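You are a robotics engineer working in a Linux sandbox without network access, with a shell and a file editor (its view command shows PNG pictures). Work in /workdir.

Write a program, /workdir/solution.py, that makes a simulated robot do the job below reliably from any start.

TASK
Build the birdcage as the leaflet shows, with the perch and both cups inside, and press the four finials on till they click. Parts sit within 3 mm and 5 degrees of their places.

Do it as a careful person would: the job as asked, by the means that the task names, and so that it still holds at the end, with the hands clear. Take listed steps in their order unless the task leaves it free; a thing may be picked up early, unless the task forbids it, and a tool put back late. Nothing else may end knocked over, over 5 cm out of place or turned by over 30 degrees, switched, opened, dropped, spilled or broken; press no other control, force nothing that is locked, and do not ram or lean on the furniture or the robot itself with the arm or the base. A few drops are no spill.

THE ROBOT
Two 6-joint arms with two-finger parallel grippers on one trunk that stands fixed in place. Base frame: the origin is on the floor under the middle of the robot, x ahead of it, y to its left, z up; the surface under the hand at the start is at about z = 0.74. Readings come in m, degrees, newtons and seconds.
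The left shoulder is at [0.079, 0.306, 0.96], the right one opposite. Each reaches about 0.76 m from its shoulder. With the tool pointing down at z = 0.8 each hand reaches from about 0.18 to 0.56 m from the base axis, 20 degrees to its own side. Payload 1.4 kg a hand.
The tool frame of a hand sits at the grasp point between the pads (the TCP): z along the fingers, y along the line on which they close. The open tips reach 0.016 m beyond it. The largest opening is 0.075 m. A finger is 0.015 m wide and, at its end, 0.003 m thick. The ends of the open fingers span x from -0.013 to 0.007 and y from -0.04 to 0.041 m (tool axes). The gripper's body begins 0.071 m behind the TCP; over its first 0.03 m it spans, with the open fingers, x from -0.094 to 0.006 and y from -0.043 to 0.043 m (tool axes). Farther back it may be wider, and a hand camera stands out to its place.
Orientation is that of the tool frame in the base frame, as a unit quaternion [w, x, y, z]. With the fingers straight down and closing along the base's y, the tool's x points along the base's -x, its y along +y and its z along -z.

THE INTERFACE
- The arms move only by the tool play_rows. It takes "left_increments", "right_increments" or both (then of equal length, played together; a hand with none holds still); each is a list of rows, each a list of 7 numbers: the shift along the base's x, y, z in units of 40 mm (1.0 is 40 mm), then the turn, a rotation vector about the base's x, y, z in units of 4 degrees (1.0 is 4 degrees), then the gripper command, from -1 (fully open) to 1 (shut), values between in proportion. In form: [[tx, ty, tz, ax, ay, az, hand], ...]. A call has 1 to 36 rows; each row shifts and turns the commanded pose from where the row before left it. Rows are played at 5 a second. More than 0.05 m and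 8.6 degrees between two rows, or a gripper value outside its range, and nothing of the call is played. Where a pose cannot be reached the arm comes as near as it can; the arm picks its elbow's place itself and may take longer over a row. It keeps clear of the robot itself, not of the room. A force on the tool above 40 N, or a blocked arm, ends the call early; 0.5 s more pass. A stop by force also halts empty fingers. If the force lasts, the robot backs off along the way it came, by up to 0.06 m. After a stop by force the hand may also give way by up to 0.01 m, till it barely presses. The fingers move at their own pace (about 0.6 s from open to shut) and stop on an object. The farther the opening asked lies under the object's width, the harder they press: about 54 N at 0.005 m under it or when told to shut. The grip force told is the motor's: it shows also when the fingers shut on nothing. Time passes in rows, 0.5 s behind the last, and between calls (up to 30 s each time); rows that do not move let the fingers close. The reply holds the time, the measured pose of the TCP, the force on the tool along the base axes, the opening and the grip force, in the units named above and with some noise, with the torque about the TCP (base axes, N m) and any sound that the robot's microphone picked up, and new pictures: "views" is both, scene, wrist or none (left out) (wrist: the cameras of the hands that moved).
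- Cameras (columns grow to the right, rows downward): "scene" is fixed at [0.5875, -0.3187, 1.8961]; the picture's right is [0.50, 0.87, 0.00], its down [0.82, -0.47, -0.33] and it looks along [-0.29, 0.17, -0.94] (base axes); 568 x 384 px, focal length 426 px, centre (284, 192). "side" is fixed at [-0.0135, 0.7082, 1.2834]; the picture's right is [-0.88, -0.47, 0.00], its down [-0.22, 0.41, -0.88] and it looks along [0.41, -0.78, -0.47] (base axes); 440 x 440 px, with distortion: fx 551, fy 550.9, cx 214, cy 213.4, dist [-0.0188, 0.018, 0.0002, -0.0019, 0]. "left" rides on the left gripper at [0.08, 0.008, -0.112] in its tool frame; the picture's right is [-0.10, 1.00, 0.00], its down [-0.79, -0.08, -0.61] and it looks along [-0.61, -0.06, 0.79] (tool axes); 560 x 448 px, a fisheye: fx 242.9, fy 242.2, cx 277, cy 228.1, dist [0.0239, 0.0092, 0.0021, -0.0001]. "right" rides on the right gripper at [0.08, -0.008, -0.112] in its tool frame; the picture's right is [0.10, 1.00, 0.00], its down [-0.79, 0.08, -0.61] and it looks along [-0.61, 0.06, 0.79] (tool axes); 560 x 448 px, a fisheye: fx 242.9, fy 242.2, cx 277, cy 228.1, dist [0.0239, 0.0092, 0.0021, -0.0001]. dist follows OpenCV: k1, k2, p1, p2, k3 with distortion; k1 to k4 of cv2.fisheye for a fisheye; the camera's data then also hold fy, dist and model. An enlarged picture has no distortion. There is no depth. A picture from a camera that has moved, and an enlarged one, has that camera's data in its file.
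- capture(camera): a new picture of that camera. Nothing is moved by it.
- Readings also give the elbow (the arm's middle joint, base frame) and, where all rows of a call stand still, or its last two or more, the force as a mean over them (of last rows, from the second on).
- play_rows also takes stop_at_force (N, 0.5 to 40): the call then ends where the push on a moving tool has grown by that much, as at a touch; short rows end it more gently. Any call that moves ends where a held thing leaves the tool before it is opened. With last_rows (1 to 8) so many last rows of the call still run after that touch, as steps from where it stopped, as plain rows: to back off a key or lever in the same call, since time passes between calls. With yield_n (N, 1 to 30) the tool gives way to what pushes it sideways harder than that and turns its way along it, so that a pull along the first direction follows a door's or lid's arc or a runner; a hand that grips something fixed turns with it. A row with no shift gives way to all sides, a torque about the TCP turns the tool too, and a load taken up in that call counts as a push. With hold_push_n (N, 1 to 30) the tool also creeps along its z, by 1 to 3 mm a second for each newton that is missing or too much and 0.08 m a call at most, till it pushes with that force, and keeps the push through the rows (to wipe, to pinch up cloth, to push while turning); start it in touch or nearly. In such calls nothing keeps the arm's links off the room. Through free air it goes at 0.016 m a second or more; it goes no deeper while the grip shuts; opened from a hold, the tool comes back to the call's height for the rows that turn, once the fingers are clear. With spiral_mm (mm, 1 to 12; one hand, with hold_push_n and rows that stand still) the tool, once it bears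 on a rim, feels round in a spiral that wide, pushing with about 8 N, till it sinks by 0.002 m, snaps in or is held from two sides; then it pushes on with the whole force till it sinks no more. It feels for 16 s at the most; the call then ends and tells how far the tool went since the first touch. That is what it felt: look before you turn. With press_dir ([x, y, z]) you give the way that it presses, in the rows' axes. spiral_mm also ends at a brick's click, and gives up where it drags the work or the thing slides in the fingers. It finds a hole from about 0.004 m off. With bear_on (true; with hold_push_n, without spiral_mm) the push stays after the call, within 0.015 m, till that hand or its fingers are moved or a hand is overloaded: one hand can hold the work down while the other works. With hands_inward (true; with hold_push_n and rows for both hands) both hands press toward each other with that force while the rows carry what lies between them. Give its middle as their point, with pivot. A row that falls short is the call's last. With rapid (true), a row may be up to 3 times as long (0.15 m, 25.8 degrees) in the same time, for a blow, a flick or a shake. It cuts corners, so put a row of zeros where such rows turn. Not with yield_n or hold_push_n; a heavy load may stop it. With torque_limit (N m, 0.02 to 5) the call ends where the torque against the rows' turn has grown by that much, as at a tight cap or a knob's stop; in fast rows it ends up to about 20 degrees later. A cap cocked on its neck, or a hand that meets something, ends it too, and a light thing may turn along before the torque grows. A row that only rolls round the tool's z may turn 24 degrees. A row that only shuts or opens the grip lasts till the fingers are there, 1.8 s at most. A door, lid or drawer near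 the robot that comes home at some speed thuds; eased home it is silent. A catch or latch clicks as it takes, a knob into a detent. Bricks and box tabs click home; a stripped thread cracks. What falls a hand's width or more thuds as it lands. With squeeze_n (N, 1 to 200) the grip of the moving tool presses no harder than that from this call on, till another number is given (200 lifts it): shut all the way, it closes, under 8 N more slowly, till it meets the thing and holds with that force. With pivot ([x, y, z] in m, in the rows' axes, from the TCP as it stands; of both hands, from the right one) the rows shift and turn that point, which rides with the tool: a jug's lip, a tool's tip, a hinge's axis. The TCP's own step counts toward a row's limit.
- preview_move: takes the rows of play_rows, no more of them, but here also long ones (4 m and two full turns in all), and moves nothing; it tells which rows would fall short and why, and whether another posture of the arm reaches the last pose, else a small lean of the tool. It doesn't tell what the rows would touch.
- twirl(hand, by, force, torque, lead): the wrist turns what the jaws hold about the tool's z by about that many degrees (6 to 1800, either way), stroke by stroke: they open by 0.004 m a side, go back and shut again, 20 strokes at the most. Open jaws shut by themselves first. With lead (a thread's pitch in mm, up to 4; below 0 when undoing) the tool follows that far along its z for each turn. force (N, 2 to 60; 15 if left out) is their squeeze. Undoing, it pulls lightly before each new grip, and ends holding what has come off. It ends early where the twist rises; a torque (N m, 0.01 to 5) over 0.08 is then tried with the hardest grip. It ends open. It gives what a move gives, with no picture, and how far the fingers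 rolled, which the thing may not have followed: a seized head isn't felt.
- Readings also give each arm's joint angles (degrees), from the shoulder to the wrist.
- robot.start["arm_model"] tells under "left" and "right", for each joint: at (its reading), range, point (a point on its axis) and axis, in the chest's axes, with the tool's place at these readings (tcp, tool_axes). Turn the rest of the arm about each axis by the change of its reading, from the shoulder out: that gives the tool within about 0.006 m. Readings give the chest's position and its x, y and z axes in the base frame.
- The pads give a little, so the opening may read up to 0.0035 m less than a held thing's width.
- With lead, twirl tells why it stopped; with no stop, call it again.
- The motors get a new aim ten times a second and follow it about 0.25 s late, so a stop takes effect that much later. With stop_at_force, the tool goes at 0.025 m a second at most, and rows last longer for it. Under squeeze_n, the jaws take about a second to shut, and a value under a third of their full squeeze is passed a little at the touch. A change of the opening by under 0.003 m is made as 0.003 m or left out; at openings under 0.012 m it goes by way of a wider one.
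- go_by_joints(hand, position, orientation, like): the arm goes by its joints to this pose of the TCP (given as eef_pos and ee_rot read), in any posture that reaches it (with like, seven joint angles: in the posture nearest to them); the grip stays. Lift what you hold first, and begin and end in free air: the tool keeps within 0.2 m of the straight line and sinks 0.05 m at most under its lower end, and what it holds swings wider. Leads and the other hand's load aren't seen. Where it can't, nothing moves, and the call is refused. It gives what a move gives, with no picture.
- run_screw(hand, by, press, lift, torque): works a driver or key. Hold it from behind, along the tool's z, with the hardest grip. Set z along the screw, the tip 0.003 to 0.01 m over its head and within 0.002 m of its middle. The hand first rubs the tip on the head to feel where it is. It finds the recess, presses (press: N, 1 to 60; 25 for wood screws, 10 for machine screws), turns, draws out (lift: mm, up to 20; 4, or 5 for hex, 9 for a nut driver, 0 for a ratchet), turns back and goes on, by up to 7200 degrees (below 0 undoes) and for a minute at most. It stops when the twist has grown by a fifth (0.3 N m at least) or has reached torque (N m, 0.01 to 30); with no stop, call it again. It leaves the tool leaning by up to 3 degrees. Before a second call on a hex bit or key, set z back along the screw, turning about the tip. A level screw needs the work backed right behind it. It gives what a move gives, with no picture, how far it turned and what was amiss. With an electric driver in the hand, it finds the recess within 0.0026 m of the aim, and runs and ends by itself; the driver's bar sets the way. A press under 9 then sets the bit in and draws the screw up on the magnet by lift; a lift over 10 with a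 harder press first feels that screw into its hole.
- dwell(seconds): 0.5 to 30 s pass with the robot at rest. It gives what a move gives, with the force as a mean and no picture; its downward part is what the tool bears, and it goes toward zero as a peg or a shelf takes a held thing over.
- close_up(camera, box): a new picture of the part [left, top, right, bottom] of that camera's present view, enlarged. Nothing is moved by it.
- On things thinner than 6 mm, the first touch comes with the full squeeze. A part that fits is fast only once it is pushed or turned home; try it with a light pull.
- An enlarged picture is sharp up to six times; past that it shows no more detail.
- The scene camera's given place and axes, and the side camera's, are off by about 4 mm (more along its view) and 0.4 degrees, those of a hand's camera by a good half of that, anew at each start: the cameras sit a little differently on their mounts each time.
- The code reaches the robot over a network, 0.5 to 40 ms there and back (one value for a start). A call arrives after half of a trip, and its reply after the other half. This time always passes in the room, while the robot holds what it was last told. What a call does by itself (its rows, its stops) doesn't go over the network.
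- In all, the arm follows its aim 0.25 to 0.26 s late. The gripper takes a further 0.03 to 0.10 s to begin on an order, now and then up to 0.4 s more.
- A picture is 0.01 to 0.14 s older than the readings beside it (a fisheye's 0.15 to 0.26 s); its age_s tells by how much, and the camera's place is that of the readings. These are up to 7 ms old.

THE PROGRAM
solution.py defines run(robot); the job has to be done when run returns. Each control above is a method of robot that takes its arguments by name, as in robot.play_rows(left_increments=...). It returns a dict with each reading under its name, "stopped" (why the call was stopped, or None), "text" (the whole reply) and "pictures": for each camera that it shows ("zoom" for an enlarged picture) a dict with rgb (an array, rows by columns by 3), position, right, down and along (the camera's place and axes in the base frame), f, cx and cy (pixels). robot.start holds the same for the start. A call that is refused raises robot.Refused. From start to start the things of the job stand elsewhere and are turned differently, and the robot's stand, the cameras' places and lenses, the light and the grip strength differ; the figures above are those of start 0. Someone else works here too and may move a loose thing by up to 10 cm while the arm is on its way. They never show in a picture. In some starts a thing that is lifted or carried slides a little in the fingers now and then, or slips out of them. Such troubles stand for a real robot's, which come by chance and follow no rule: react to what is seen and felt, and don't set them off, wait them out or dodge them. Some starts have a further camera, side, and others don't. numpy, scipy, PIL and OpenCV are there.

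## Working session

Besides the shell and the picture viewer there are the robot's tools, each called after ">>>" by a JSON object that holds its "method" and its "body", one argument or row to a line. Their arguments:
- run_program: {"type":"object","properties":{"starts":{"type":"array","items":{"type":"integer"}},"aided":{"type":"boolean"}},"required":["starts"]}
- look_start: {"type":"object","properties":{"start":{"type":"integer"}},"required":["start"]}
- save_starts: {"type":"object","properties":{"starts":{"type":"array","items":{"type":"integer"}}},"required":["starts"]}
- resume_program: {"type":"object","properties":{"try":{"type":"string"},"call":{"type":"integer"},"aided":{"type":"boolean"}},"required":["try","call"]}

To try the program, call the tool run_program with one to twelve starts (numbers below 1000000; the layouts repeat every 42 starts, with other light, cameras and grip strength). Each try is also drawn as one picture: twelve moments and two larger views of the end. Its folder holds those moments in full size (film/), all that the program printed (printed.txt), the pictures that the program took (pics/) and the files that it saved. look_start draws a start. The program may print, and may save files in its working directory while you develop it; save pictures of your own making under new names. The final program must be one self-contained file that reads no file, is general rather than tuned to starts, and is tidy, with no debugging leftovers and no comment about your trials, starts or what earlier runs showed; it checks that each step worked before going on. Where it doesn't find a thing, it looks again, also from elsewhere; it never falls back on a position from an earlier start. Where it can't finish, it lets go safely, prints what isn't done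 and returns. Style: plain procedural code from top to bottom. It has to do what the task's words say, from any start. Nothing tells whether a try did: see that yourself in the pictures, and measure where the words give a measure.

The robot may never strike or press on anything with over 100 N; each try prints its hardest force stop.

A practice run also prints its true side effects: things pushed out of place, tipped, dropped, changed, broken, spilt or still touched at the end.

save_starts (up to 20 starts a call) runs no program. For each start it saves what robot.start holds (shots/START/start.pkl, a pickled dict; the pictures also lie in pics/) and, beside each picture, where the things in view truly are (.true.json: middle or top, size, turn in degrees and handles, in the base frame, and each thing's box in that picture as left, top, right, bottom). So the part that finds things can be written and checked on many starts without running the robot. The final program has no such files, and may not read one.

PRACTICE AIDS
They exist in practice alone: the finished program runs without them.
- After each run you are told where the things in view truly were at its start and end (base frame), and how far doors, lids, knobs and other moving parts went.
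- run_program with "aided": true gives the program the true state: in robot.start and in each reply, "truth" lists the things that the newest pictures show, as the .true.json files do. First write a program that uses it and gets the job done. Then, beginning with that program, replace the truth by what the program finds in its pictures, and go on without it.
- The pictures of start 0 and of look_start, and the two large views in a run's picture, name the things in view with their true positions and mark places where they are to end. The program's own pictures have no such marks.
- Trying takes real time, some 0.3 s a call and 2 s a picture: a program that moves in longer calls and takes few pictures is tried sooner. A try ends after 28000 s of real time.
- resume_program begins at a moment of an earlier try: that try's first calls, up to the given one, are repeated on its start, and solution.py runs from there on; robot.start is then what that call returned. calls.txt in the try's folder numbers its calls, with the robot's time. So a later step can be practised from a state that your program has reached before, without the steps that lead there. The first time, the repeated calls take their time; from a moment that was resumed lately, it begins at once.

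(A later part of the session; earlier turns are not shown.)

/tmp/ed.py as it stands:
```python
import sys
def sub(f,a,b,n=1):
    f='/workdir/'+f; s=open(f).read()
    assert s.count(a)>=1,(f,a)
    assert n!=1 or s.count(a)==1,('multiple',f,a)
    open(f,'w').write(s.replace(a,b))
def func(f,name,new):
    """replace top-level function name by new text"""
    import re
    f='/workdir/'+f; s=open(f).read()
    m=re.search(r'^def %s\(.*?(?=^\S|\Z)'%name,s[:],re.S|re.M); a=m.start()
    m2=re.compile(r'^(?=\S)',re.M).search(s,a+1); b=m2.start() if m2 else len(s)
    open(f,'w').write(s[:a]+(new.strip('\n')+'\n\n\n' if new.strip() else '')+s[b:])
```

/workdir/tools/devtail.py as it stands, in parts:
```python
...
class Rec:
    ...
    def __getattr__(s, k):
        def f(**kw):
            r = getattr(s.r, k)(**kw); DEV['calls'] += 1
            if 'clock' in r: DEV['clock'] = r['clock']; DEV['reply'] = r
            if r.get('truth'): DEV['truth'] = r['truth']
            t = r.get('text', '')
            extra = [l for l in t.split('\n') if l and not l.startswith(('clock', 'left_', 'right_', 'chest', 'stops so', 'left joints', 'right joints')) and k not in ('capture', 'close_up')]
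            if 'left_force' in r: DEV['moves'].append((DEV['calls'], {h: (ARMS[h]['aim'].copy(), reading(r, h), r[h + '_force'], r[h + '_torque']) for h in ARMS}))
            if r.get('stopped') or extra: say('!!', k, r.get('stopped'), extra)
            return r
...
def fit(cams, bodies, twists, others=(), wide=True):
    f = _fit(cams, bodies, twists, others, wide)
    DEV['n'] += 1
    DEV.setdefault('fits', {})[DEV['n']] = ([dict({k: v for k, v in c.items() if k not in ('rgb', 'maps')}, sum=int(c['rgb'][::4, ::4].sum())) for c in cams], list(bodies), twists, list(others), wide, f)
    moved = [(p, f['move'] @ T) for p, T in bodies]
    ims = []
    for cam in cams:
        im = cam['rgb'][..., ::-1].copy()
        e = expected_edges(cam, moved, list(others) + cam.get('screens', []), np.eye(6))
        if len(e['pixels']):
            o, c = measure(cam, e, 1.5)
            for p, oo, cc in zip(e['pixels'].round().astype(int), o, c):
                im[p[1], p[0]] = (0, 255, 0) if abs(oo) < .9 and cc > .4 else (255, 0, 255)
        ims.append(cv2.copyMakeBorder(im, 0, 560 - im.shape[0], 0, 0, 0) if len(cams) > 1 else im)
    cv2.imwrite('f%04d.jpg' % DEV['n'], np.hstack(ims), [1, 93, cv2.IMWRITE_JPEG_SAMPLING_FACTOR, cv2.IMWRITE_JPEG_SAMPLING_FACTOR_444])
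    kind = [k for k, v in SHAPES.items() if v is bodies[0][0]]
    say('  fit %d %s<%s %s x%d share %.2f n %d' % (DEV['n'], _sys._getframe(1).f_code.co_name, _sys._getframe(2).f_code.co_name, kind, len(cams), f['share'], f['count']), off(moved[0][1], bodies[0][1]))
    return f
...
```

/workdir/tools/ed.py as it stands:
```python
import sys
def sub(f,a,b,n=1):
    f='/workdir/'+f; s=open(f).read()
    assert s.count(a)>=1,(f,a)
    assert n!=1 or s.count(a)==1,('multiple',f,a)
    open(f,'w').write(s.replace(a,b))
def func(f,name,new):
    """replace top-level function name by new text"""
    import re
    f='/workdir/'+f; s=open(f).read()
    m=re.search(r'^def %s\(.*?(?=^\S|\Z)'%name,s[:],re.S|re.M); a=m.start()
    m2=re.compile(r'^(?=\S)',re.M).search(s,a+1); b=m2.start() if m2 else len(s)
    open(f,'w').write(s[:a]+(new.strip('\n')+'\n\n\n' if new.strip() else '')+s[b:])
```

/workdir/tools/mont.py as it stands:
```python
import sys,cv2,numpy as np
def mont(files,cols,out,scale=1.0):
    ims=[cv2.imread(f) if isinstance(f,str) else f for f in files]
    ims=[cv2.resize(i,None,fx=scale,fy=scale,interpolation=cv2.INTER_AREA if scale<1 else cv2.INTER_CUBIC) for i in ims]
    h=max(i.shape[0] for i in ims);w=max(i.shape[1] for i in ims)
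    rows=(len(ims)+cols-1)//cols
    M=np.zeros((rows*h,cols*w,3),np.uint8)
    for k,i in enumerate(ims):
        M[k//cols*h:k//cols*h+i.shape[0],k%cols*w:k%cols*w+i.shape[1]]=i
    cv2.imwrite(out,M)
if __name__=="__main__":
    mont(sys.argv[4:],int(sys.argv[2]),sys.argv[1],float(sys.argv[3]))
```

>>> {"method": "run_program", "body": {
  "starts": [0,7,20]
}}

```text
start 0: the program ran to its end; ended at 1258 s after 910 calls; force stops 0; side effects: none; picture: runs/014_start0/film.png
truly, at the start (base frame, m): cage floor middle [0.375, -0.081, 0.752], turned -94.0 degrees; grooved post middle [0.387, 0.321, 0.829], turned -90.0 degrees; grooved post middle [0.443, 0.321, 0.829], turned -90.0 degrees; grooved post middle [0.387, 0.269, 0.829], turned -90.0 degrees; grooved post middle [0.443, 0.269, 0.829], turned -90.0 degrees; perch middle [0.3, 0.285, 0.787], turned -90.0 degrees; seed cup middle [0.319, -0.301, 0.756], turned 80.0 degrees; water cup middle [0.399, -0.358, 0.756], turned 116.0 degrees; short panel middle [0.405, 0.209, 0.81], turned 0.0 degrees; short panel middle [0.405, 0.163, 0.81], turned 0.0 degrees; long plain panel middle [0.405, 0.117, 0.81], turned 0.0 degrees; door panel middle [0.405, 0.071, 0.81], turned 0.0 degrees; cage roof middle [0.396, -0.565, 0.78], turned -132.0 degrees; finial middle [0.478, -0.261, 0.749], turned 177.0 degrees; finial middle [0.25, -0.095, 0.749], turned 70.0 degrees; finial middle [0.417, -0.287, 0.749], turned -1.0 degrees
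truly, at the end (base frame, m): cage floor middle [0.389, -0.056, 0.752], turned 161.0 degrees; grooved post middle [0.324, 0.035, 0.831], turned -110.0 degrees; grooved post middle [0.452, -0.146, 0.831], turned 71.0 degrees; grooved post middle [0.282, -0.088, 0.831], turned -19.0 degrees; grooved post middle [0.495, -0.024, 0.831], turned 161.0 degrees; perch middle [0.383, -0.073, 0.789], turned 161.0 degrees; seed cup middle [0.444, -0.046, 0.772], turned -135.0 degrees; water cup middle [0.35, -0.012, 0.776], turned -94.0 degrees; short panel middle [0.303, -0.026, 0.828], turned -109.0 degrees; short panel middle [0.474, -0.085, 0.828], turned -109.0 degrees; long plain panel middle [0.367, -0.117, 0.828], turned -19.0 degrees; door panel middle [0.448, 0.115, 0.763], turned 83.0 degrees; cage roof middle [0.396, -0.565, 0.78], turned -132.0 degrees; finial middle [0.319, -0.394, 0.752], turned -92.0 degrees; finial middle [0.239, 0.168, 0.752], turned -88.0 degrees; finial middle [0.514, -0.349, 0.752], turned 121.0 degrees
Given up: the door panel is not where it was. Not fitted: door panel, roof, finial 1, finial 2, finial 3, finial 4
clock 1258.3 calls 910 cpu 285

start 7: the program ran to its end; ended at 1423 s after 1095 calls; force stops 0; side effects: aviary roof is still touched; picture: runs/014_start7/film.png
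truly, at the start (base frame, m): cage floor middle [0.396, -0.065, 0.752], turned -94.0 degrees; grooved post middle [0.387, 0.371, 0.829], turned -90.0 degrees; grooved post middle [0.443, 0.371, 0.829], turned -90.0 degrees; grooved post middle [0.387, 0.319, 0.829], turned -90.0 degrees; grooved post middle [0.443, 0.319, 0.829], turned -90.0 degrees; perch middle [0.3, 0.335, 0.787], turned -90.0 degrees; seed cup middle [0.258, 0.037, 0.756], turned 40.0 degrees; water cup middle [0.421, -0.288, 0.756], turned -167.0 degrees; short panel middle [0.405, 0.259, 0.81], turned 0.0 degrees; short panel middle [0.405, 0.213, 0.81], turned 0.0 degrees; long plain panel middle [0.405, 0.167, 0.81], turned 0.0 degrees; door panel middle [0.405, 0.121, 0.81], turned 0.0 degrees; cage roof middle [0.54, -0.484, 0.78], turned -66.0 degrees; finial middle [0.225, -0.289, 0.749], turned -140.0 degrees; finial middle [0.434, -0.223, 0.749], turned -85.0 degrees; finial middle [0.536, -0.055, 0.749], turned -148.0 degrees
truly, at the end (base frame, m): cage floor middle [0.319, 0.009, 0.752], turned -5.0 degrees; grooved post middle [0.414, 0.067, 0.831], turned 175.0 degrees; grooved post middle [0.404, -0.063, 0.831], turned 86.0 degrees; grooved post middle [0.224, -0.048, 0.831], turned -5.0 degrees; grooved post middle [0.235, 0.081, 0.831], turned -95.0 degrees; perch middle [0.321, 0.027, 0.789], turned 175.0 degrees; seed cup middle [0.267, -0.014, 0.772], turned 21.0 degrees; water cup middle [0.366, -0.024, 0.776], turned -174.0 degrees; short panel middle [0.409, 0.003, 0.828], turned -95.0 degrees; short panel middle [0.229, 0.017, 0.828], turned -95.0 degrees; long plain panel middle [0.325, 0.074, 0.828], turned -4.0 degrees; door panel middle [0.313, -0.055,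 0.828], turned -5.0 degrees; cage roof middle [0.159, -0.481, 1.024], turned -93.0 degrees; finial middle [0.244, -0.284, 0.749], turned 32.0 degrees; finial middle [0.318, -0.245, 0.752], turned -92.0 degrees; finial middle [0.52, -0.249, 0.752], turned 15.0 degrees
Given up: the left arm was stopped: out of reach. Not fitted: roof, finial 1, finial 2, finial 3, finial 4
clock 1422.6 calls 1095 cpu 268

start 20: the program ran to its end; ended at 577 s after 415 calls; force stops 0; side effects: none; picture: runs/014_start20/film.png
truly, at the start (base frame, m): cage floor middle [0.528, 0.013, 0.752], turned -177.0 degrees; grooved post middle [0.487, 0.421, 0.829], turned -90.0 degrees; grooved post middle [0.543, 0.421, 0.829], turned -90.0 degrees; grooved post middle [0.487, 0.369, 0.829], turned -90.0 degrees; grooved post middle [0.543, 0.369, 0.829], turned -90.0 degrees; perch middle [0.4, 0.385, 0.787], turned -90.0 degrees; seed cup middle [0.588, -0.133, 0.756], turned -20.0 degrees; water cup middle [0.513, -0.145, 0.756], turned -31.0 degrees; short panel middle [0.505, 0.309, 0.81], turned 0.0 degrees; short panel middle [0.505, 0.263, 0.81], turned 0.0 degrees; long plain panel middle [0.505, 0.217, 0.81], turned 0.0 degrees; door panel middle [0.505, 0.171, 0.81], turned 0.0 degrees; cage roof middle [0.432, -0.372, 0.78], turned 148.0 degrees; finial middle [0.294, 0.022, 0.749], turned 48.0 degrees; finial middle [0.388, -0.161, 0.749], turned 125.0 degrees; finial middle [0.262, -0.087, 0.749], turned 140.0 degrees
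truly, at the end (base frame, m): cage floor middle [0.318, 0.015, 0.752], turned 0.0 degrees; grooved post middle [0.487, 0.421, 0.829], turned -90.0 degrees; grooved post middle [0.543, 0.421, 0.829], turned -90.0 degrees; grooved post middle [0.487, 0.369, 0.829], turned -90.0 degrees; grooved post middle [0.543, 0.369, 0.829], turned -90.0 degrees; perch middle [0.4, 0.385, 0.787], turned -90.0 degrees; seed cup middle [0.512, -0.007, 0.758], turned -81.0 degrees; water cup middle [0.51, -0.147, 0.756], turned -32.0 degrees; short panel middle [0.505, 0.309, 0.81], turned 0.0 degrees; short panel middle [0.505, 0.263, 0.81], turned 0.0 degrees; long plain panel middle [0.505, 0.217, 0.81], turned 0.0 degrees; door panel middle [0.505, 0.171, 0.81], turned 0.0 degrees; cage roof middle [0.432, -0.372, 0.78], turned 148.0 degrees; finial middle [0.317, 0.276, 0.752], turned -119.0 degrees; finial middle [0.439, -0.2, 0.752], turned 120.0 degrees; finial middle [0.283, -0.203, 0.752], turned -74.0 degrees
Given up: the right arm was stopped: out of reach. Not fitted: seed cup, water cup, perch, post 1, post 2, post 3, post 4, long panel, short panel 1, short panel 2, door panel, roof, finial 1, finial 2, finial 3, finial 4
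clock 576.9 calls 415 cpu 203
```

```bash
cd /workdir; cat > tools/lg.sh <<'E'
#!/bin/bash
# lg.sh RUN [from_call [to_call [f]]] : compact log (f = with fit lines)
awk -v a=${2:-0} -v b=${3:-99999} -v f=${4:-0} '{c=substr($2,2)+0} c>=a&&c<=b&&!/CHECKPOINT/&&(f!="0"||!/  fit /){$1="";print}' /workdir/runs/$1/dev.txt | sed 's/\[ /[/g; s/ \]/]/g; s/\([ [-]\)0\./\1./g; s/\. / /g; s/\.\]/]/g; s/np\.//g' | cut -c2-${W:-150}
E
chmod +x tools/lg.sh; tools/lg.sh 014_start7 30 | grep -v 'held\|load' | head -150
```

```text
#30 !! play_rows None ['head pan, tilt: [-.8, 63.3]']
#32 REST finial 1 ('[-2 1 ] [ - -.3]', 'lies')
#35 !! play_rows None ['head pan, tilt: [-.8, 63.3]']
#38 !! play_rows None ['head pan, tilt: [-.8, 63.3]']
#39 !! play_rows None ['head pan, tilt: [-.8, 63.3]']
#40 !! play_rows None ['head pan, tilt: [-.8, 63.3]']
#41 !! play_rows None ['head pan, tilt: [-.8, 63.3]']
#43 !! play_rows None ['head pan, tilt: [-.8, 63.3]']
#44 !! play_rows None ['head pan, tilt: [-.8, 63.3]']
#45 !! play_rows None ['head pan, tilt: [-.8, 63.3]']
#46 !! play_rows None ['head pan, tilt: [-.8, 63.3]']
#46 LETGO finial 1 [-1.2 -.9 -6.1] [-.5 .2 -] [-1 1 1.8]
#47 !! play_rows None ['head pan, tilt: [-.8, 63.3]']
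#48 !! play_rows None ['head pan, tilt: [-.8, 63.3]']
#50 REST finial 1 False
#51 !! play_rows None ['head pan, tilt: [-.8, 63.3]']
#59 TAKE finial 1 right 2.71 [2 53 78 45 1 21]>[2 54 76 51 -2 93] to [520 -230 749]/-90
#60 !! play_rows None ['head pan, tilt: [-.8, 63.3]']
#62 REST finial 1 ('[.2 -1.6 ] [- - .1]', 'lies')
#65 !! play_rows None ['head pan, tilt: [-.8, 63.3]']
#68 !! play_rows None ['head pan, tilt: [-.8, 63.3]']
#69 !! play_rows None ['head pan, tilt: [-.8, 63.3]']
#70 !! play_rows None ['head pan, tilt: [-.8, 63.3]']
#71 !! play_rows None ['head pan, tilt: [-.8, 63.3]']
#73 !! play_rows None ['head pan, tilt: [-.8, 63.3]']
#74 !! play_rows None ['head pan, tilt: [-.8, 63.3]']
#75 !! play_rows None ['head pan, tilt: [-.8, 63.3]']
#75 LETGO finial 1 [-.1 .2 -.6] [.2 -.1 -.1] [2.5 -.6 3.2]
#76 !! play_rows None ['head pan, tilt: [-.8, 63.3]']
#77 !! play_rows None ['head pan, tilt: [-.8, 63.3]']
#79 REST finial 1 ('[-.3 1.3 ] [  .2]', 'lies')
#79 TAKE finial 1 right 2.67 [-7 59 75 50 23 83]>[7 38 126 -33 -4 5] to [520 -240 743]/0
#80 !! play_rows None ['head pan, tilt: [-.8, 63.3]']
#82 REST finial 1 ('[-.1 -1.6 ] [  -.5]', 'lies')
#85 !! play_rows None ['head pan, tilt: [-.8, 63.3]']
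#88 !! play_rows None ['head pan, tilt: [-.8, 63.3]']
#89 !! play_rows None ['head pan, tilt: [-.8, 63.3]']
#90 !! play_rows None ['head pan, tilt: [-.8, 63.3]']
#91 !! play_rows None ['head pan, tilt: [-.8, 63.3]']
#92 !! play_rows None ['head pan, tilt: [-.8, 63.3]']
#94 !! play_rows None ['head pan, tilt: [-.8, 63.3]']
#95 !! play_rows None ['head pan, tilt: [-.8, 63.3]']
#96 !! play_rows None ['head pan, tilt: [-.8, 63.3]']
#97 !! play_rows None ['head pan, tilt: [-.8, 63.3]']
#97 LETGO finial 1 [2.7 -.4 -2.2] [.2 -.8 -] [-5.3 -.3 7.5]
#98 !! play_rows None ['head pan, tilt: [-.8, 63.3]']
#99 !! play_rows None ['head pan, tilt: [-.8, 63.3]']
#100 !! play_rows None ['head pan, tilt: [-.8, 63.3]']
#102 REST finial 1 ('[-.4 -.8 -3.1] [-.1 -20 -.8]', 'stands')
#102 TAKE finial 2 right 2.49 [2 41 104 37 37 -92]>[-19 38 131 24 36 68] to [320 -240 743]/90
#103 !! play_rows None ['head pan, tilt: [-.8, 63.3]']
#105 REST finial 2 ('[-2 -3.4 ] [  .1]', 'lies')
#108 !! play_rows None ['head pan, tilt: [-.8, 63.3]']
#111 !! play_rows None ['head pan, tilt: [-.8, 63.3]']
#112 !! play_rows None ['head pan, tilt: [-.8, 63.3]']
#113 !! play_rows None ['head pan, tilt: [-.8, 63.3]']
#114 !! play_rows None ['head pan, tilt: [-.8, 63.3]']
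#116 !! play_rows None ['head pan, tilt: [-.8, 63.3]']
#117 !! play_rows None ['head pan, tilt: [-.8, 63.3]']
#117 LETGO finial 2 [.1 .2 .7] [.1 -.1 -.1] [-.8 -.9 4.7]
#118 !! play_rows None ['head pan, tilt: [-.8, 63.3]']
#119 !! play_rows None ['head pan, tilt: [-.8, 63.3]']
#120 !! play_rows None ['head pan, tilt: [-.8, 63.3]']
#122 REST finial 2 ('[2.6 2.3 -3.1] [20 - -.1]', 'stands')
#122 TAKE finial 3 right 2.64 [34 28 127 26 2 6]>[2 25 131 24 2 -57] to [325 -311 749]/-120
#123 !! play_rows None ['head pan, tilt: [-.8, 63.3]']
#125 REST finial 3 ('[-2.1 .9 ] [  -.1]', 'lies')
#128 !! play_rows None ['head pan, tilt: [-.8, 63.3]']
#131 !! play_rows None ['head pan, tilt: [-.8, 63.3]']
#132 !! play_rows None ['head pan, tilt: [-.8, 63.3]']
#133 !! play_rows None ['head pan, tilt: [-.8, 63.3]']
#134 !! play_rows None ['head pan, tilt: [-.8, 63.3]']
#135 !! play_rows None ['head pan, tilt: [-.8, 63.3]']
#136 !! play_rows None ['head pan, tilt: [-.8, 63.3]']
#137 !! play_rows None ['head pan, tilt: [-.8, 63.3]']
#139 !! play_rows None ['head pan, tilt: [-.8, 63.3]']
#140 !! play_rows None ['head pan, tilt: [-.8, 63.3]']
#141 !! play_rows None ['head pan, tilt: [-.8, 63.3]']
#141 LETGO finial 3 [-1.4 -1.6 -1.5] [-.1 .1 -.1] [.7 1.3 7.2]
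#142 !! play_rows None ['head pan, tilt: [-.8, 63.3]']
#143 !! play_rows None ['head pan, tilt: [-.8, 63.3]']
#144 !! play_rows None ['head pan, tilt: [-.8, 63.3]']
#146 REST finial 3 ('[.9 -2.9 ] [-  -.3]', 'lies')
#146 TAKE finial 3 right 2.75 [-31 25 143 12 52 -90]>[-36 30 142 11 33 84] to [320 -320 742]/60
#147 !! play_rows None ['head pan, tilt: [-.8, 63.3]']
#149 REST finial 3 ('[-.3 -.5 ] [ - -1]', 'lies')
#152 !! play_rows None ['head pan, tilt: [-.8, 63.3]']
#155 !! play_rows None ['head pan, tilt: [-.8, 63.3]']
#156 !! play_rows None ['head pan, tilt: [-.8, 63.3]']
#157 !! play_rows None ['head pan, tilt: [-.8, 63.3]']
#158 !! play_rows None ['head pan, tilt: [-.8, 63.3]']
#159 !! play_rows None ['head pan, tilt: [-.8, 63.3]']
#160 !! play_rows None ['head pan, tilt: [-.8, 63.3]']
#161 !! play_rows None ['head pan, tilt: [-.8, 63.3]']
#163 !! play_rows None ['head pan, tilt: [-.8, 63.3]']
#164 !! play_rows None ['head pan, tilt: [-.8, 63.3]']
#164 LETGO finial 3 [.3 .5 1.2] [.5 - -.2] [-3.2 .2 6.2]
#165 !! play_rows None ['head pan, tilt: [-.8, 63.3]']
#166 !! play_rows None ['head pan, tilt: [-.8, 63.3]']
#167 !! play_rows None ['head pan, tilt: [-.8, 63.3]']
#169 REST finial 3 False
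#170 !! play_rows None ['head pan, tilt: [-.8, 63.3]']
#178 TAKE finial 4 right 2.45 [16 27 136 31 -4 -23]>[-18 25 141 27 13 42] to [245 -289 749]/120
#179 !! play_rows None ['head pan, tilt: [-.8, 63.3]']
#181 REST finial 4 ('[-3.8 -1.1 ] [- - -.4]', 'lies')
#184 !! play_rows None ['head pan, tilt: [-.8, 63.3]']
#187 !! play_rows None ['head pan, tilt: [-.8, 63.3]']
#188 !! play_rows None ['head pan, tilt: [-.8, 63.3]']
#189 !! play_rows None ['head pan, tilt: [-.8, 63.3]']
#190 !! play_rows None ['head pan, tilt: [-.8, 63.3]']
#191 !! play_rows None ['head pan, tilt: [-.8, 63.3]']
#192 !! play_rows None ['head pan, tilt: [-.8, 63.3]']
#194 !! play_rows None ['head pan, tilt: [-.8, 63.3]']
#195 !! play_rows None ['head pan, tilt: [-.8, 63.3]']
#196 !! play_rows None ['head pan, tilt: [-.8, 63.3]']
#196 LETGO finial 4 [-.4 -.3 -.5] [.2 .1 -.1] [.4 .4 7.7]
#197 !! play_rows None ['head pan, tilt: [-.8, 63.3]']
#198 !! play_rows None ['head pan, tilt: [-.8, 63.3]']
#199 !! play_rows None ['head pan, tilt: [-.8, 63.3]']
#201 REST finial 4 ('[2.4 .5 ] [  -.1]', 'lies')
#201 TAKE finial 4 right 2.65 [-12 17 147 21 6 49]>[-12 17 147 20 6 48] to [245 -289 749]/120
#202 !! play_rows None ['head pan, tilt: [-.8, 63.3]']
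#204 REST finial 4 ('[-.2 .5 ] [ - .4]', 'lies')
#207 !! play_rows None ['head pan, tilt: [-.8, 63.3]']
#210 !! play_rows None ['head pan, tilt: [-.8, 63.3]']
#211 !! play_rows None ['head pan, tilt: [-.8, 63.3]']
#212 !! play_rows None ['head pan, tilt: [-.8, 63.3]']
#213 !! play_rows None ['head pan, tilt: [-.8, 63.3]']
#215 !! play_rows None ['head pan, tilt: [-.8, 63.3]']
#216 !! play_rows None ['head pan, tilt: [-.8, 63.3]']
#217 !! play_rows None ['head pan, tilt: [-.8, 63.3]']
#217 LETGO finial 4 [.9 .3 -.7] [- .3 -] [-.3 -1.3 10.2]
#218 !! play_rows None ['head pan, tilt: [-.8, 63.3]']
#219 !! play_rows None ['head pan, tilt: [-.8, 63.3]']
#220 !! play_rows None ['head pan, tilt: [-.8, 63.3]']
#222 REST finial 4 ('[2.5 -1 ] [  1]', 'lies')
#222 TAKE finial 4 right 2.65 [-12 17 146 20 6 47]>[-13 17 147 20 6 48] to [245 -289 749]/120
#223 !! play_rows None ['head pan, tilt: [-.8, 63.3]']
#225 REST finial 4 ('[-.1 .5 ] [- - .4]', 'lies')
#228 !! play_rows None ['head pan, tilt: [-.8, 63.3]']
#231 !! play_rows None ['head pan, tilt: [-.8, 63.3]']
#232 !! play_rows None ['head pan, tilt: [-.8, 63.3]']
#233 !! play_rows None ['head pan, tilt: [-.8, 63.3]']
#234 !! play_rows None ['head pan, tilt: [-.8, 63.3]']
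#235 !! play_rows None ['head pan, tilt: [-.8, 63.3]']
#237 !! play_rows None ['head pan, tilt: [-.8, 63.3]']
#238 !! play_rows None ['head pan, tilt: [-.8, 63.3]']
#239 !! play_rows None ['head pan, tilt: [-.8, 63.3]']
#239 LETGO finial 4 [-.1 .8 -.5] [ .5 .1] [-.6 -1.9 16.3]
#240 !! play_rows None ['head pan, tilt: [-.8, 63.3]']
```

```bash
cd /workdir; sed -i 's#!/CHECKPOINT/#!/CHECKPOINT/\&\&!/None ..head pan[^\x27]*\x27]$/#' tools/lg.sh 2>/dev/null; cat > tools/lg.sh <<'E'
#!/bin/bash
# lg.sh RUN [from_call [to_call [f]]] : compact log (f = with fit lines)
grep -v "None \['head pan[^']*'\]$" /workdir/runs/$1/dev.txt | awk -v a=${2:-0} -v b=${3:-99999} -v f=${4:-0} '{c=substr($2,2)+0} c>=a&&c<=b&&!/CHECKPOINT/&&(f!="0"||!/  fit /){$1="";print}' | sed 's/\[ /[/g; s/ \]/]/g; s/\([0-9]\)\. /\1 /g; s/\([0-9]\)\.\]/\1]/g; s/\([ [-]\)0\./\1./g; s/np\.//g' | cut -c2-${W:-150}
E
sed -i "s/l.startswith(('clock',/l.startswith(('clock', 'head pan',/" tools/devtail.py; tools/lg.sh 014_start7 285 | grep -v 'held'
```

```text
#285 REST finial 4 ('[6.7 1 0] [0 -0 2.1]', 'lies')
#285 TAKE seed cup left 3.94 [-55 29 120 18 -4 17]>[-42 13 145 10 -6 30] to [240 160 740]/0
#297 load [.6 -2.9 -1.1] [-1.3 -.3 -0]
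#300 LETGO seed cup [1.3 -.8 -2.7] [.1 .2 .4] [-2.4 .2 8.1]
#305 REST seed cup ('[.6 .9 0] [0 0 -0]', 'stands')
#314 TAKE floor right 4.00 [35 40 100 33 -4 40]>[46 36 106 31 9 -42] to [320 -0 740]/0
#326 load [-.1 .2 -.3] [-.1 .4 0]
#328 LETGO floor [-4.1 -2.1 1.4] [-.3 .7 .2] [.2 -2.3 4.1]
#332 TAKE seed cup left 4.00 [-43 13 145 12 -8 44]>[-61 37 100 33 -7 41] to [267 -30 756]/-15
#345 load [-.2 -.5 .2] [-.3 .1 -0]
#348 miss [-.32 -1.68 0] [-.3 -1.7 7.2] [-.3 .5 .2] F [-.2 1.6 .9]
#352 IN [-.3 -.3 -6.5] [-.2 0 0] F [-.5 .6 0]
#358 miss [-.31 -.17 -0] [-.3 -.2 -.9] [.4 -.1 -.1] F [-.3 1.2 4.6]
#358 LETGO seed cup [-.3 -.2 -.9] [.4 -.1 -.1] [-.3 1.2 4.6]
#362 SITS seed cup True
#362 TAKE water cup right 4.00 [3 36 109 33 12 -72]>[40 40 96 36 9 -33] to [367 -31 756]/-0
#376 load [.3 .8 -.2] [.4 -.6 0]
#379 miss [.98 1.69 0] [1 1.7 8.1] [.8 -.4 -.3] F [-.2 -.3 -.5]
#382 IN [-.1 .7 -5.1] [.2 .2 -.3] F [.6 1.1 7]
#388 miss [1.52 4.04 -0] [1.5 4 -.3] [.5 -.3 -.1] F [0 2 4.5]
#394 miss [1.25 3.14 -0] [1.2 3.1 -.3] [1 -.5 -.1] F [-1.2 1.7 4.2]
#400 miss [1.1 2.12 0] [1.1 2.2 -.1] [1.6 -.9 0] F [.6 2.8 5.2]
#400 LETGO water cup [1.1 2.2 -.1] [1.6 -.9 0] [.6 2.8 5.2]
#404 SITS water cup True
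#404 TAKE perch left 4.00 [11 4 139 33 10 -81]>[-49 31 101 39 7 -51] to [317 15 764]/-0
#415 load [-.4 0 .1] [0 .5 .1]
#418 miss [.26 1.28 0] [.3 1.3 7.5] [.1 -.2 -.1] F [.8 -.3 1.5]
#422 IN [-.2 -.5 -6.5] [.2 -.3 -.3] F [.6 .4 .4]
#430 miss [.22 -.37 0] [.2 -.4 .5] [-0 -.3 -.3] F [-.5 2.4 3]
#430 LETGO perch [.2 -.4 .5] [-0 -.3 -.3] [-.5 2.4 3]
#433 SITS perch True
#433 TAKE post 1 left 4.00 [1 15 112 51 -10 89]>[-66 31 87 55 9 -68] to [228 -69 764]/-0
#443 load [.2 -.4 .1] [-.2 -.2 .1]
#446 miss [-.22 .52 0] [-.2 .5 8.4] [0 -.2 -.4] F [1.1 -.5 1.2]
#450 IN [-.5 .3 -7.4] [.1 -.1 -0] F [-.7 .1 .8]
#459 miss [-.07 .16 0] [-.1 .2 .5] [-.1 .3 .1] F [-1.4 3.5 2.7]
#459 LETGO post 1 [-.1 .2 .5] [-.1 .3 .1] [-1.4 3.5 2.7]
#462 SITS post 1 True
#462 TAKE post 4 left 3.91 [6 25 98 51 25 -86]>[-46 45 66 48 -18 39] to [408 -70 764]/90
#473 load [.6 -1 .7] [.1 -.4 .3]
#476 miss [-1.02 -.41 0] [-1 -.4 6.5] [.1 .1 .3] F [2.1 -2.1 .6]
#479 IN [.8 -.5 -6.5] [-.2 .1 .2] F [-2.3 2.2 -1.2]
#488 miss [-.36 -3.36 -0] [-.4 -3.4 -1] [-.9 .5 .1] F [-4.6 4 4]
#495 miss [.08 -3.27 -0] [.1 -3.3 -1] [-.9 .2 .2] F [-3.9 3.9 4.7]
#501 miss [.07 -3.47 -0] [.1 -3.5 -.6] [-1.4 .3 -.3] F [-4.7 5.1 2.7]
#507 miss [0 -3.19 -0] [0 -3.2 -1] [-1.7 .3 -.4] F [-3.3 2.7 4.2]
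#514 miss [.04 -3.2 -0] [0 -3.2 -.8] [-2.4 .4 -.2] F [-3.4 1.8 3.8]
#515 TROUBLE the post 4 does not go home
#518 load [.2 1.1 -.1] [.6 -.1 .1]
#521 miss [-2.22 -.64 0] [-2.2 -.6 4.9] [.5 0 -.6] F [5.3 -5.5 .5]
#526 miss [1.07 1.83 0] [1 .9 -1.5] [.5 .1 -.1] F [1.3 -1.4 8.4]
#528 IN [.9 -1.5 -5.9] [-.1 .1 -.1] F [3.9 -2.8 .6]
#538 miss [-.09 -2.39 -0] [-.1 -2.4 -1.2] [-.7 .3 .2] F [-4.3 4 3.6]
#538 LETGO post 4 [-.1 -2.4 -1.2] [-.7 .3 .2] [-4.3 4 3.6]
#541 SITS post 4 True
#541 TAKE post 2 left 4.00 [13 15 111 41 -2 10]>[-37 33 84 53 -8 49] to [407 67 764]/-179
#552 load [-.4 -1 -.3] [.1 .2 .2]
#555 miss [-1.82 .87 0] [-1.8 .9 6.9] [-.2 -0 .2] F [1.6 -.9 .5]
#561 miss [1.75 1.48 0] [1.7 .3 -2.6] [.5 -0 .2] F [-1.2 .4 11.7]
#563 IN [1.6 -1.7 -7.5] [-.1 -.1 .2] F [.9 -.6 .2]
#572 miss [.38 .47 0] [.3 -.4 -1.7] [0 -.2 .4] F [-3 1.5 5.2]
#572 LETGO post 2 [.3 -.4 -1.7] [0 -.2 .4] [-3 1.5 5.2]
#576 SITS post 2 True
#576 TAKE post 3 left 4.00 [3 25 98 44 -1 0]>[-56 7 120 44 8 -60] to [226 64 764]/-88
#587 load [0 -.6 -.2] [-.3 .2 .3]
#590 miss [.65 1.36 0] [.7 1.4 6.9] [0 -.7 .1] F [.5 .7 .9]
#593 IN [.7 .5 -6] [.4 .1 .1] F [-.3 -.1 .3]
#601 miss [.32 .13 0] [.3 .1 1] [.2 .6 -.2] F [-1.6 2.2 -.2]
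#601 LETGO post 3 [.3 .1 1] [.2 .6 -.2] [-1.6 2.2 -.2]
#604 SITS post 3 True
#604 TAKE long panel left 3.68 [-26 7 130 8 14 -25]>[-53 6 124 25 27 -52] to [316 66 764]/2
#616 load [-1.8 -1.6 .7] [-.8 .4 -.5]
#619 miss [-.62 -1.35 0] post 2 [-.3 -1.3 28.2] [-.2 -.4 -.1] F [.1 -1 .4]
#631 miss [14.3 3.42 0] post 2 [11.5 3.4 2.1] [.9 -2.7 .7] F [-.8 -2.2 7.2]
#633 IN [-8 3 -6.2] [.4 .1 0] F [.2 -.3 .8]
#635 miss [-12.3 2.49 0] post 3 [-12.3 2.5 3.1] [.3 -.3 .2] F [.2 -.3 .8]
#638 IN [-.7 -.6 -7.1] [.3 .1 .1] F [1.5 -1.3 .6]
#646 miss [-1.71 .62 0] [-1.7 .6 2.7] [.2 .4 -.4] F [-3 .8 1.6]
#652 miss [-2.57 1.28 0] [-2.6 1.3 3.1] [.5 .6 -.5] F [-5.4 2.6 3.9]
#658 miss [-2.7 1.36 0] [-2.7 1.4 4] [.7 1.2 -.6] F [-5.6 1.9 2.8]
#664 miss [-3.24 1.8 0] [-3.2 1.8 5.3] [.9 2 -.9] F [-5.3 2.2 3.2]
#671 miss [-1.43 2.18 0] [-1.4 2.2 4.3] [1.1 1.1 -1.3] F [-4.7 1.9 2.4]
#672 TROUBLE the long panel does not go home
#675 load [1.3 -.8 0] [-.4 -.7 .4]
#678 miss [-2.71 .77 0] post 2 [-2.5 .4 26.2] [.3 .2 .1] F [-1.4 1.8 -1.6]
#688 IN [-.4 1.8 -5.3] [.2 .1 .2] F [1.1 -.8 .2]
#690 miss [-2.39 .44 0] post 3 [-2.4 .4 4.3] [-0 -.1 .3] F [1.1 -.8 .2]
#693 IN [.3 .1 -6] [.2 0 .3] F [-.2 -1.1 .8]
#700 miss [-1.29 .78 0] [-1.3 .8 4.3] [.1 .2 -.3] F [-.7 -.3 1.1]
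#706 miss [-1.79 .93 0] [-1.8 .9 5.5] [.1 .7 -.2] F [.6 -2.1 -.2]
#712 miss [-2.43 1.24 0] [-2.4 1.2 4.9] [.3 .9 -.4] F [-2.8 .5 1.6]
#718 miss [-3.03 1.34 0] [-3 1.3 5.8] [.3 1.4 -.4] F [-2.9 1.9 .1]
#724 miss [-2.9 1.56 0] [-2.9 1.6 5.5] [.6 1.5 -.6] F [-4.2 .9 1.4]
#725 TROUBLE the long panel does not go home
#728 load [.4 -.7 .1] [-.3 -.5 .4]
#731 miss [-1.4 .82 0] post 2 [-1.4 .9 28.6] [.4 -.2 .2] F [-1 -.9 -.2]
#741 IN [-.5 1.8 -8.1] [.2 .1 -.2] F [.5 -.6 -.2]
#743 miss [-3.21 2.35 0] post 3 [-3.2 2.4 2.2] [0 .1 -.1] F [.5 -.6 -.2]
#746 IN [.4 -.6 -6.4] [.1 0 -.1] F [.2 -.8 1.2]
#754 miss [-1.18 .69 0] [-1.2 .7 4.8] [0 .1 -.4] F [-4 1 2.3]
#760 miss [-2 1.15 0] [-2 1.1 5.1] [.3 .5 -.6] F [-4.4 3.1 -.1]
#766 miss [-1.56 1.23 0] [-1.6 1.2 5] [.4 -0 -.5] F [-2.4 .5 1.4]
#772 miss [-1.38 1.29 0] [-1.4 1.3 5.9] [.4 .4 -.4] F [-2.7 .4 2.7]
#778 miss [-1.59 1.72 0] [-1.6 1.7 6.2] [.6 .5 -.7] F [-3.5 -3 6]
#779 TROUBLE the long panel does not go home
#782 load [-.2 -.2 -0] [-.1 0 .2]
#783 LETGO long panel [-1.5 2.7 10.5] [.4 -0 -.3] [-18.1 1 27.3]
#787 TROUBLE the long panel is not where it was
#787 TAKE long panel left 3.70 [-26 7 129 8 14 -25]>[-52 7 123 25 27 -51] to [324 65 764]/2
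#791 TROUBLE the long panel is not where it was
#792 TAKE long panel left 3.69 [-26 7 129 9 14 -25]>[-52 7 123 25 27 -51] to [324 65 764]/2
#804 load [1.8 1.5 -.4] [.7 -.6 .2]
#807 miss [-3.82 1.97 0] post 2 [-3.8 2 24.7] [.2 .6 -.1] F [-.8 1.1 -1.2]
#816 IN [.1 1 -6.9] [.5 .3 -.1] F [1 -.8 .3]
#818 miss [-3.49 1.41 0] post 3 [-3.5 1.4 3.3] [.4 .7 -.2] F [1 -.8 .3]
#821 IN [-1.4 .2 -7.4] [.6 .6 -.2] F [.4 .3 -.1]
#831 miss [.6 .93 0] [.6 .9 1.3] [.3 .7 -.6] F [-2.2 1.6 -.3]
#831 LETGO long panel [.6 .9 1.3] [.3 .7 -.6] [-2.2 1.6 -.3]
#834 SITS long panel True
#834 TAKE short panel 1 left 3.83 [-17 6 129 13 8 -17]>[-57 5 124 21 -16 25] to [236 -1 764]/-89
#846 load [-1.4 -1.2 -.5] [-.6 .7 .2]
#849 miss [-1.05 1.33 0] post 1 [-1.2 1.2 26.6] [-.1 .1 -.7] F [-1.5 2.6 -2.1]
#859 IN [.6 2.3 -8.5] [.2 -0 .2] F [.6 -2.4 .5]
#861 miss [-.79 1.13 0] post 3 [-.7 1.5 1.5] [.6 0 .5] F [.6 -2.4 .5]
#865 IN [.4 .3 -7.3] [.2 0 .1] F [1.4 -1.3 -.2]
#875 miss [1.07 -5.07 0] [1.1 -5.1 .4] [-1.5 -.2 .1] F [-.3 1.7 -.6]
#882 miss [1.62 -7.94 0] [1.6 -7.9 1.1] [-2.2 -.5 0] F [-1.5 .2 -.6]
#889 miss [1.29 -6.02 0] [1.3 -6 .6] [-2.3 -.2 1] F [0 .7 -.4]
#896 miss [.66 -4.85 -0] [.7 -4.8 -.2] [-2.5 -.3 .9] F [1.5 -1.9 3.4]
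#902 miss [-.27 -4.21 0] [-.3 -4.2 1.5] [-2.4 -.2 .2] F [-.5 1.1 -1.2]
#903 TROUBLE the short panel 1 does not go home
#906 load [.8 -2 .4] [-1.4 -.4 -.4]
#909 miss [.01 .97 0] post 1 [-.3 .7 27.5] [-.2 .1 -0] F [-1.8 2 -2.5]
#920 IN [.2 .3 -8.1] [-.1 .1 .2] F [.2 -.9 .2]
#922 miss [-.9 .58 -0] post 3 [-.9 .6 -.4] [-.3 .5 .4] F [.2 -.9 .2]
#926 IN [.6 1.1 -7.6] [.2 -0 .3] F [0 -.3 .7]
#936 miss [.11 -2.83 0] [.1 -2.8 .9] [-1 -0 .1] F [-1.3 1.5 1.4]
#936 LETGO short panel 1 [.1 -2.8 .9] [-1 -0 .1] [-1.3 1.5 1.4]
#939 SITS short panel 1 True
#939 TAKE short panel 2 left 3.38 [-9 -3 147 -11 6 -10]>[-31 28 99 26 -40 52] to [412 6 764]/-94
#950 load [-1.7 -2.1 -12] [-.7 .7 -.8]
#953 miss [.34 -2.58 0] post 4 [.3 -2.6 28.6] [-1.2 0 .3] F [-5.1 2.2 -3.9]
#963 IN [-1.8 1 -7] [.1 .3 .2] F [2.9 -2.2 .7]
#965 miss [-2.03 4.37 0] post 2 [-2 4.4 1.6] [.2 .2 .1] F [2.9 -2.2 .7]
#968 IN [.7 -.1 -6.1] [.1 .1 .1] F [2.5 -.9 .5]
#978 miss [-.35 -2.97 -0] [-.3 -3 -8.1] [-.2 -.1 -0] F [-.2 .1 .1]
#978 LETGO short panel 2 [-.3 -3 -8.1] [-.2 -.1 -0] [-.2 .1 .1]
#981 SITS short panel 2 True
#981 TAKE door panel right 3.59 [56 50 65 41 -29 49]>[52 8 125 24 -30 50] to [318 -51 764]/-4
#992 load [-.4 0 .3] [0 .3 .1]
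#995 miss [-1.03 2.05 0] post 4 [-1.1 2.1 27.6] [.2 -.3 .4] F [-2 -1 -2.1]
#1005 IN [-1.2 -.8 -6.8] [.1 .3 -.1] F [1.1 .6 1.2]
#1007 miss [-3.52 -.72 0] post 1 [-3.5 -.7 3] [-0 .3 -.3] F [1.1 .6 1.2]
#1010 IN [.6 -.3 -7.3] [-0 .2 -.3] F [.6 1.6 .5]
#1020 miss [3.73 1.42 -0] [3.7 1.4 -.3] [.5 -.9 .4] F [-1.7 -.8 2.2]
#1027 miss [2.88 .55 -0] [2.9 .5 -.5] [.4 -1.4 -.2] F [-.1 1.7 .3]
#1027 LETGO door panel [2.9 .5 -.5] [.4 -1.4 -.2] [-.1 1.7 .3]
#1030 SITS door panel True
#1030 TAKE roof right 3.91 [-22 48 77 31 2 -1]>[49 15 92 50 -1 9] to [322 15 894]/175
#1040 load [-.5 -.1 -.4] [.1 -0 .2]
#1041 !! play_rows None ["left hand out of reach, approached as far as the arm can: row 17 (row 17: the arm would meet the robot's body; short by .02
#1041 TROUBLE the left arm was stopped: out of reach
#1042 load [-0 0 -0] [-0 -0 -0]
#1043 !! play_rows None ["left hand out of reach, approached as far as the arm can: row 1 (row 1: the arm would meet the robot's body; short by .007 
#1043 TROUBLE the left arm was stopped: out of reach
#1044 load [-0 0 0] [-0 -0 0]
#1045 !! play_rows None ["left hand out of reach, approached as far as the arm can: row 1 (row 1: the arm would meet the robot's body; short by .006 
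#1045 TROUBLE the left arm was stopped: out of reach
#1047 load [-.2 -.4 -.1] [-.1 .3 -.1]
#1051 LETGO roof [-.2 1 -.7] [-0 .3 .3] [-2.2 -.6 6]
#1055 TAKE roof right 3.91 [-22 48 76 32 2 -1]>[49 15 91 50 -2 9] to [322 15 894]/175
#1066 load [-.9 -.4 1.6] [.2 -0 1.1]
#1067 !! play_rows None ["left hand out of reach, approached as far as the arm can: row 16 (row 16: the arm would meet the robot's body; short by .00
#1067 TROUBLE the left arm was stopped: out of reach
#1068 load [-0 0 -0] [0 -0 0]
#1069 !! play_rows None ["left hand out of reach, approached as far as the arm can: row 1 (row 1: the arm would meet the robot's body; short by .007 
#1069 TROUBLE the left arm was stopped: out of reach
#1070 load [0 -0 0] [-0 0 -0]
#1071 !! play_rows None ["left hand out of reach, approached as far as the arm can: row 1 (row 1: the arm would meet the robot's body; short by .006 
#1071 TROUBLE the left arm was stopped: out of reach
#1073 load [-.2 -.4 -.2] [-.1 .2 -0]
#1076 LETGO roof [-.7 .6 -.1] [-.2 .2 -.2] [-1.6 -.3 3.9]
#1079 TAKE roof right 3.91 [-21 48 75 33 -5 14]>[51 16 90 52 -8 24] to [322 15 894]/175
#1092 load [1.4 .9 -.7] [.2 -.1 -2.1]
#1093 !! play_rows None ["left hand out of reach, approached as far as the arm can: row 17 (row 17: the arm would meet the robot's body; short by .02
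#1093 TROUBLE the left arm was stopped: out of reach
#1093 TROUBLE the left arm was stopped: out of reach
#1095 cpu 268.097623962
```

```bash
cd /workdir; W=130 tools/lg.sh 014_start7 473 495 f | grep fit; W=130 tools/lg.sh 014_start7 616 646 f | grep 'fit\|miss'; W=130 tools/lg.sh 014_start7 950 950 f
```

```text
#473 fit 361 locate<see_cage ['floor'] x1 share .68 n 883 [.9 -0 0] [-.1 -.3 -.1]
#473 fit 362 see_load<check_load ['post'] x1 share .72 n 214 [.6 -1 .7] [.1 -.4 .3]
#473 fit 363 see_load<check_load ['post'] x1 share .73 n 214 [.6 -1.2 8.5] [0 -.4 .3]
#473 fit 364 see_load<check_load ['post'] x1 share .71 n 213 [.3 -5.1 11.3] [-1.9 -.2 .3]
#476 fit 365 locate<see_cage ['floor'] x2 share .62 n 977 [.7 .3 .6] [0 -.1 .1]
#476 fit 366 see_load<miss ['post'] x2 share .64 n 290 [0 -.3 -.2] [0 -0 -0]
#488 fit 367 locate<see_cage ['floor'] x2 share .60 n 924 [-.5 1.6 -.2] [.2 0 .2]
#488 fit 368 see_load<miss ['post'] x2 share .73 n 231 [-.5 -1.6 -0] [-.5 .2 0]
#495 fit 369 locate<see_cage ['floor'] x2 share .58 n 930 [-1.2 -1 -.3] [0 -0 -.2]
#495 fit 370 see_load<miss ['post'] x2 share .72 n 227 [-.1 .2 -0] [.1 0 0]
#616 fit 417 locate<see_cage ['floor'] x1 share .67 n 817 [2.7 -.1 -.1] [-.1 -.1 .3]
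#616 fit 418 see_load<check_load ['long panel'] x1 share .80 n 124 [-1.8 -1.6 .7] [-.8 .4 -.5]
#616 fit 419 see_load<check_load ['long panel'] x1 share .83 n 126 [-.7 -1.6 6.9] [-.7 .7 -.3]
#616 fit 420 see_load<check_load ['long panel'] x1 share .71 n 130 [.2 -1.8 3.3] [-.8 .4 -.3]
#619 fit 421 locate<see_cage ['floor'] x2 share .68 n 908 [.2 1.1 .5] [0 -0 .1]
#619 fit 422 see_load<miss ['long panel'] x2 share .84 n 171 [-.2 -0 .5] [-.1 -.1 .1]
#619 fit 423 miss<g ['post'] x2 share .80 n 180 [0 .1 0] [0 .1 -0]
#619 miss [-.62 -1.35 0] post 2 [-.3 -1.3 28.2] [-.2 -.4 -.1] F [.1 -1 .4]
#631 fit 424 locate<see_cage ['floor'] x2 share .64 n 847 [-1.6 -.6 -1.1] [-.1 .1 0]
#631 fit 425 see_load<miss ['long panel'] x2 share .77 n 173 [.4 1.9 .4] [.9 -.6 .2]
#631 fit 426 miss<g ['post'] x2 share .88 n 82 [-.1 .1 -0] [-0 -.1 .8]
#631 miss [14.3 3.42 0] post 2 [11.5 3.4 2.1] [.9 -2.7 .7] F [-.8 -2.2 7.2]
#635 fit 427 locate<see_cage ['floor'] x2 share .64 n 1145 [2 -0 -.1] [.1 -0 -.2]
#635 fit 428 see_load<miss ['long panel'] x2 share .81 n 170 [.8 -.1 .6] [0 -.4 -0]
#635 fit 429 miss<g ['post'] x2 share .00 n 0 [0 0 0] [0 0 0]
#635 miss [-12.3 2.49 0] post 3 [-12.3 2.5 3.1] [.3 -.3 .2] F [.2 -.3 .8]
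#646 fit 430 locate<see_cage ['floor'] x2 share .61 n 829 [.3 2.1 .6] [.2 -.1 .2]
#646 fit 431 see_load<miss ['long panel'] x2 share .78 n 34 [.1 .6 .1] [.2 -0 -.2]
#646 miss [-1.71 .62 0] [-1.7 .6 2.7] [.2 .4 -.4] F [-3 .8 1.6]
#950 fit 546 locate<see_cage ['floor'] x1 share .67 n 810 [.5 -.2 .2] [-.2 -.1 -.4]
#950 fit 547 see_load<check_load ['short panel'] x1 share .84 n 110 [-1.2 .6 .1] [.5 .6 -.9]
#950 fit 548 see_load<check_load ['short panel'] x1 share .90 n 112 [-1.7 -2.1 -4] [-.7 .7 -.8]
#950 fit 549 see_load<check_load ['short panel'] x1 share .90 n 110 [-1.7 -2 5.7] [-.5 .7 -.8]
#950 load [-1.7 -2.1 -12] [-.7 .7 -.8]
```

```bash
cd /workdir; python3 - <<'E'
exec(open('/workdir/tools/ed.py').read())
sub('tools/devtail.py',"im[p[1], p[0]] = (0, 255, 0)","im[p[1], p[0]:p[0] + 1 + (cam['model'] != 'fisheye')] = im[p[1] + (cam['model'] != 'fisheye'), p[0]:p[0] + 1 + (cam['model'] != 'fisheye')] = (0, 255, 0)")
E
python3 tools/mont.py /tmp/m.png 1 1 runs/014_start7/f0{367,368}.jpg;  python3 tools/mont.py /tmp/m2.png 1 1 runs/014_start7/f0{422,425,431}.jpg
```

```text
(no output)
```

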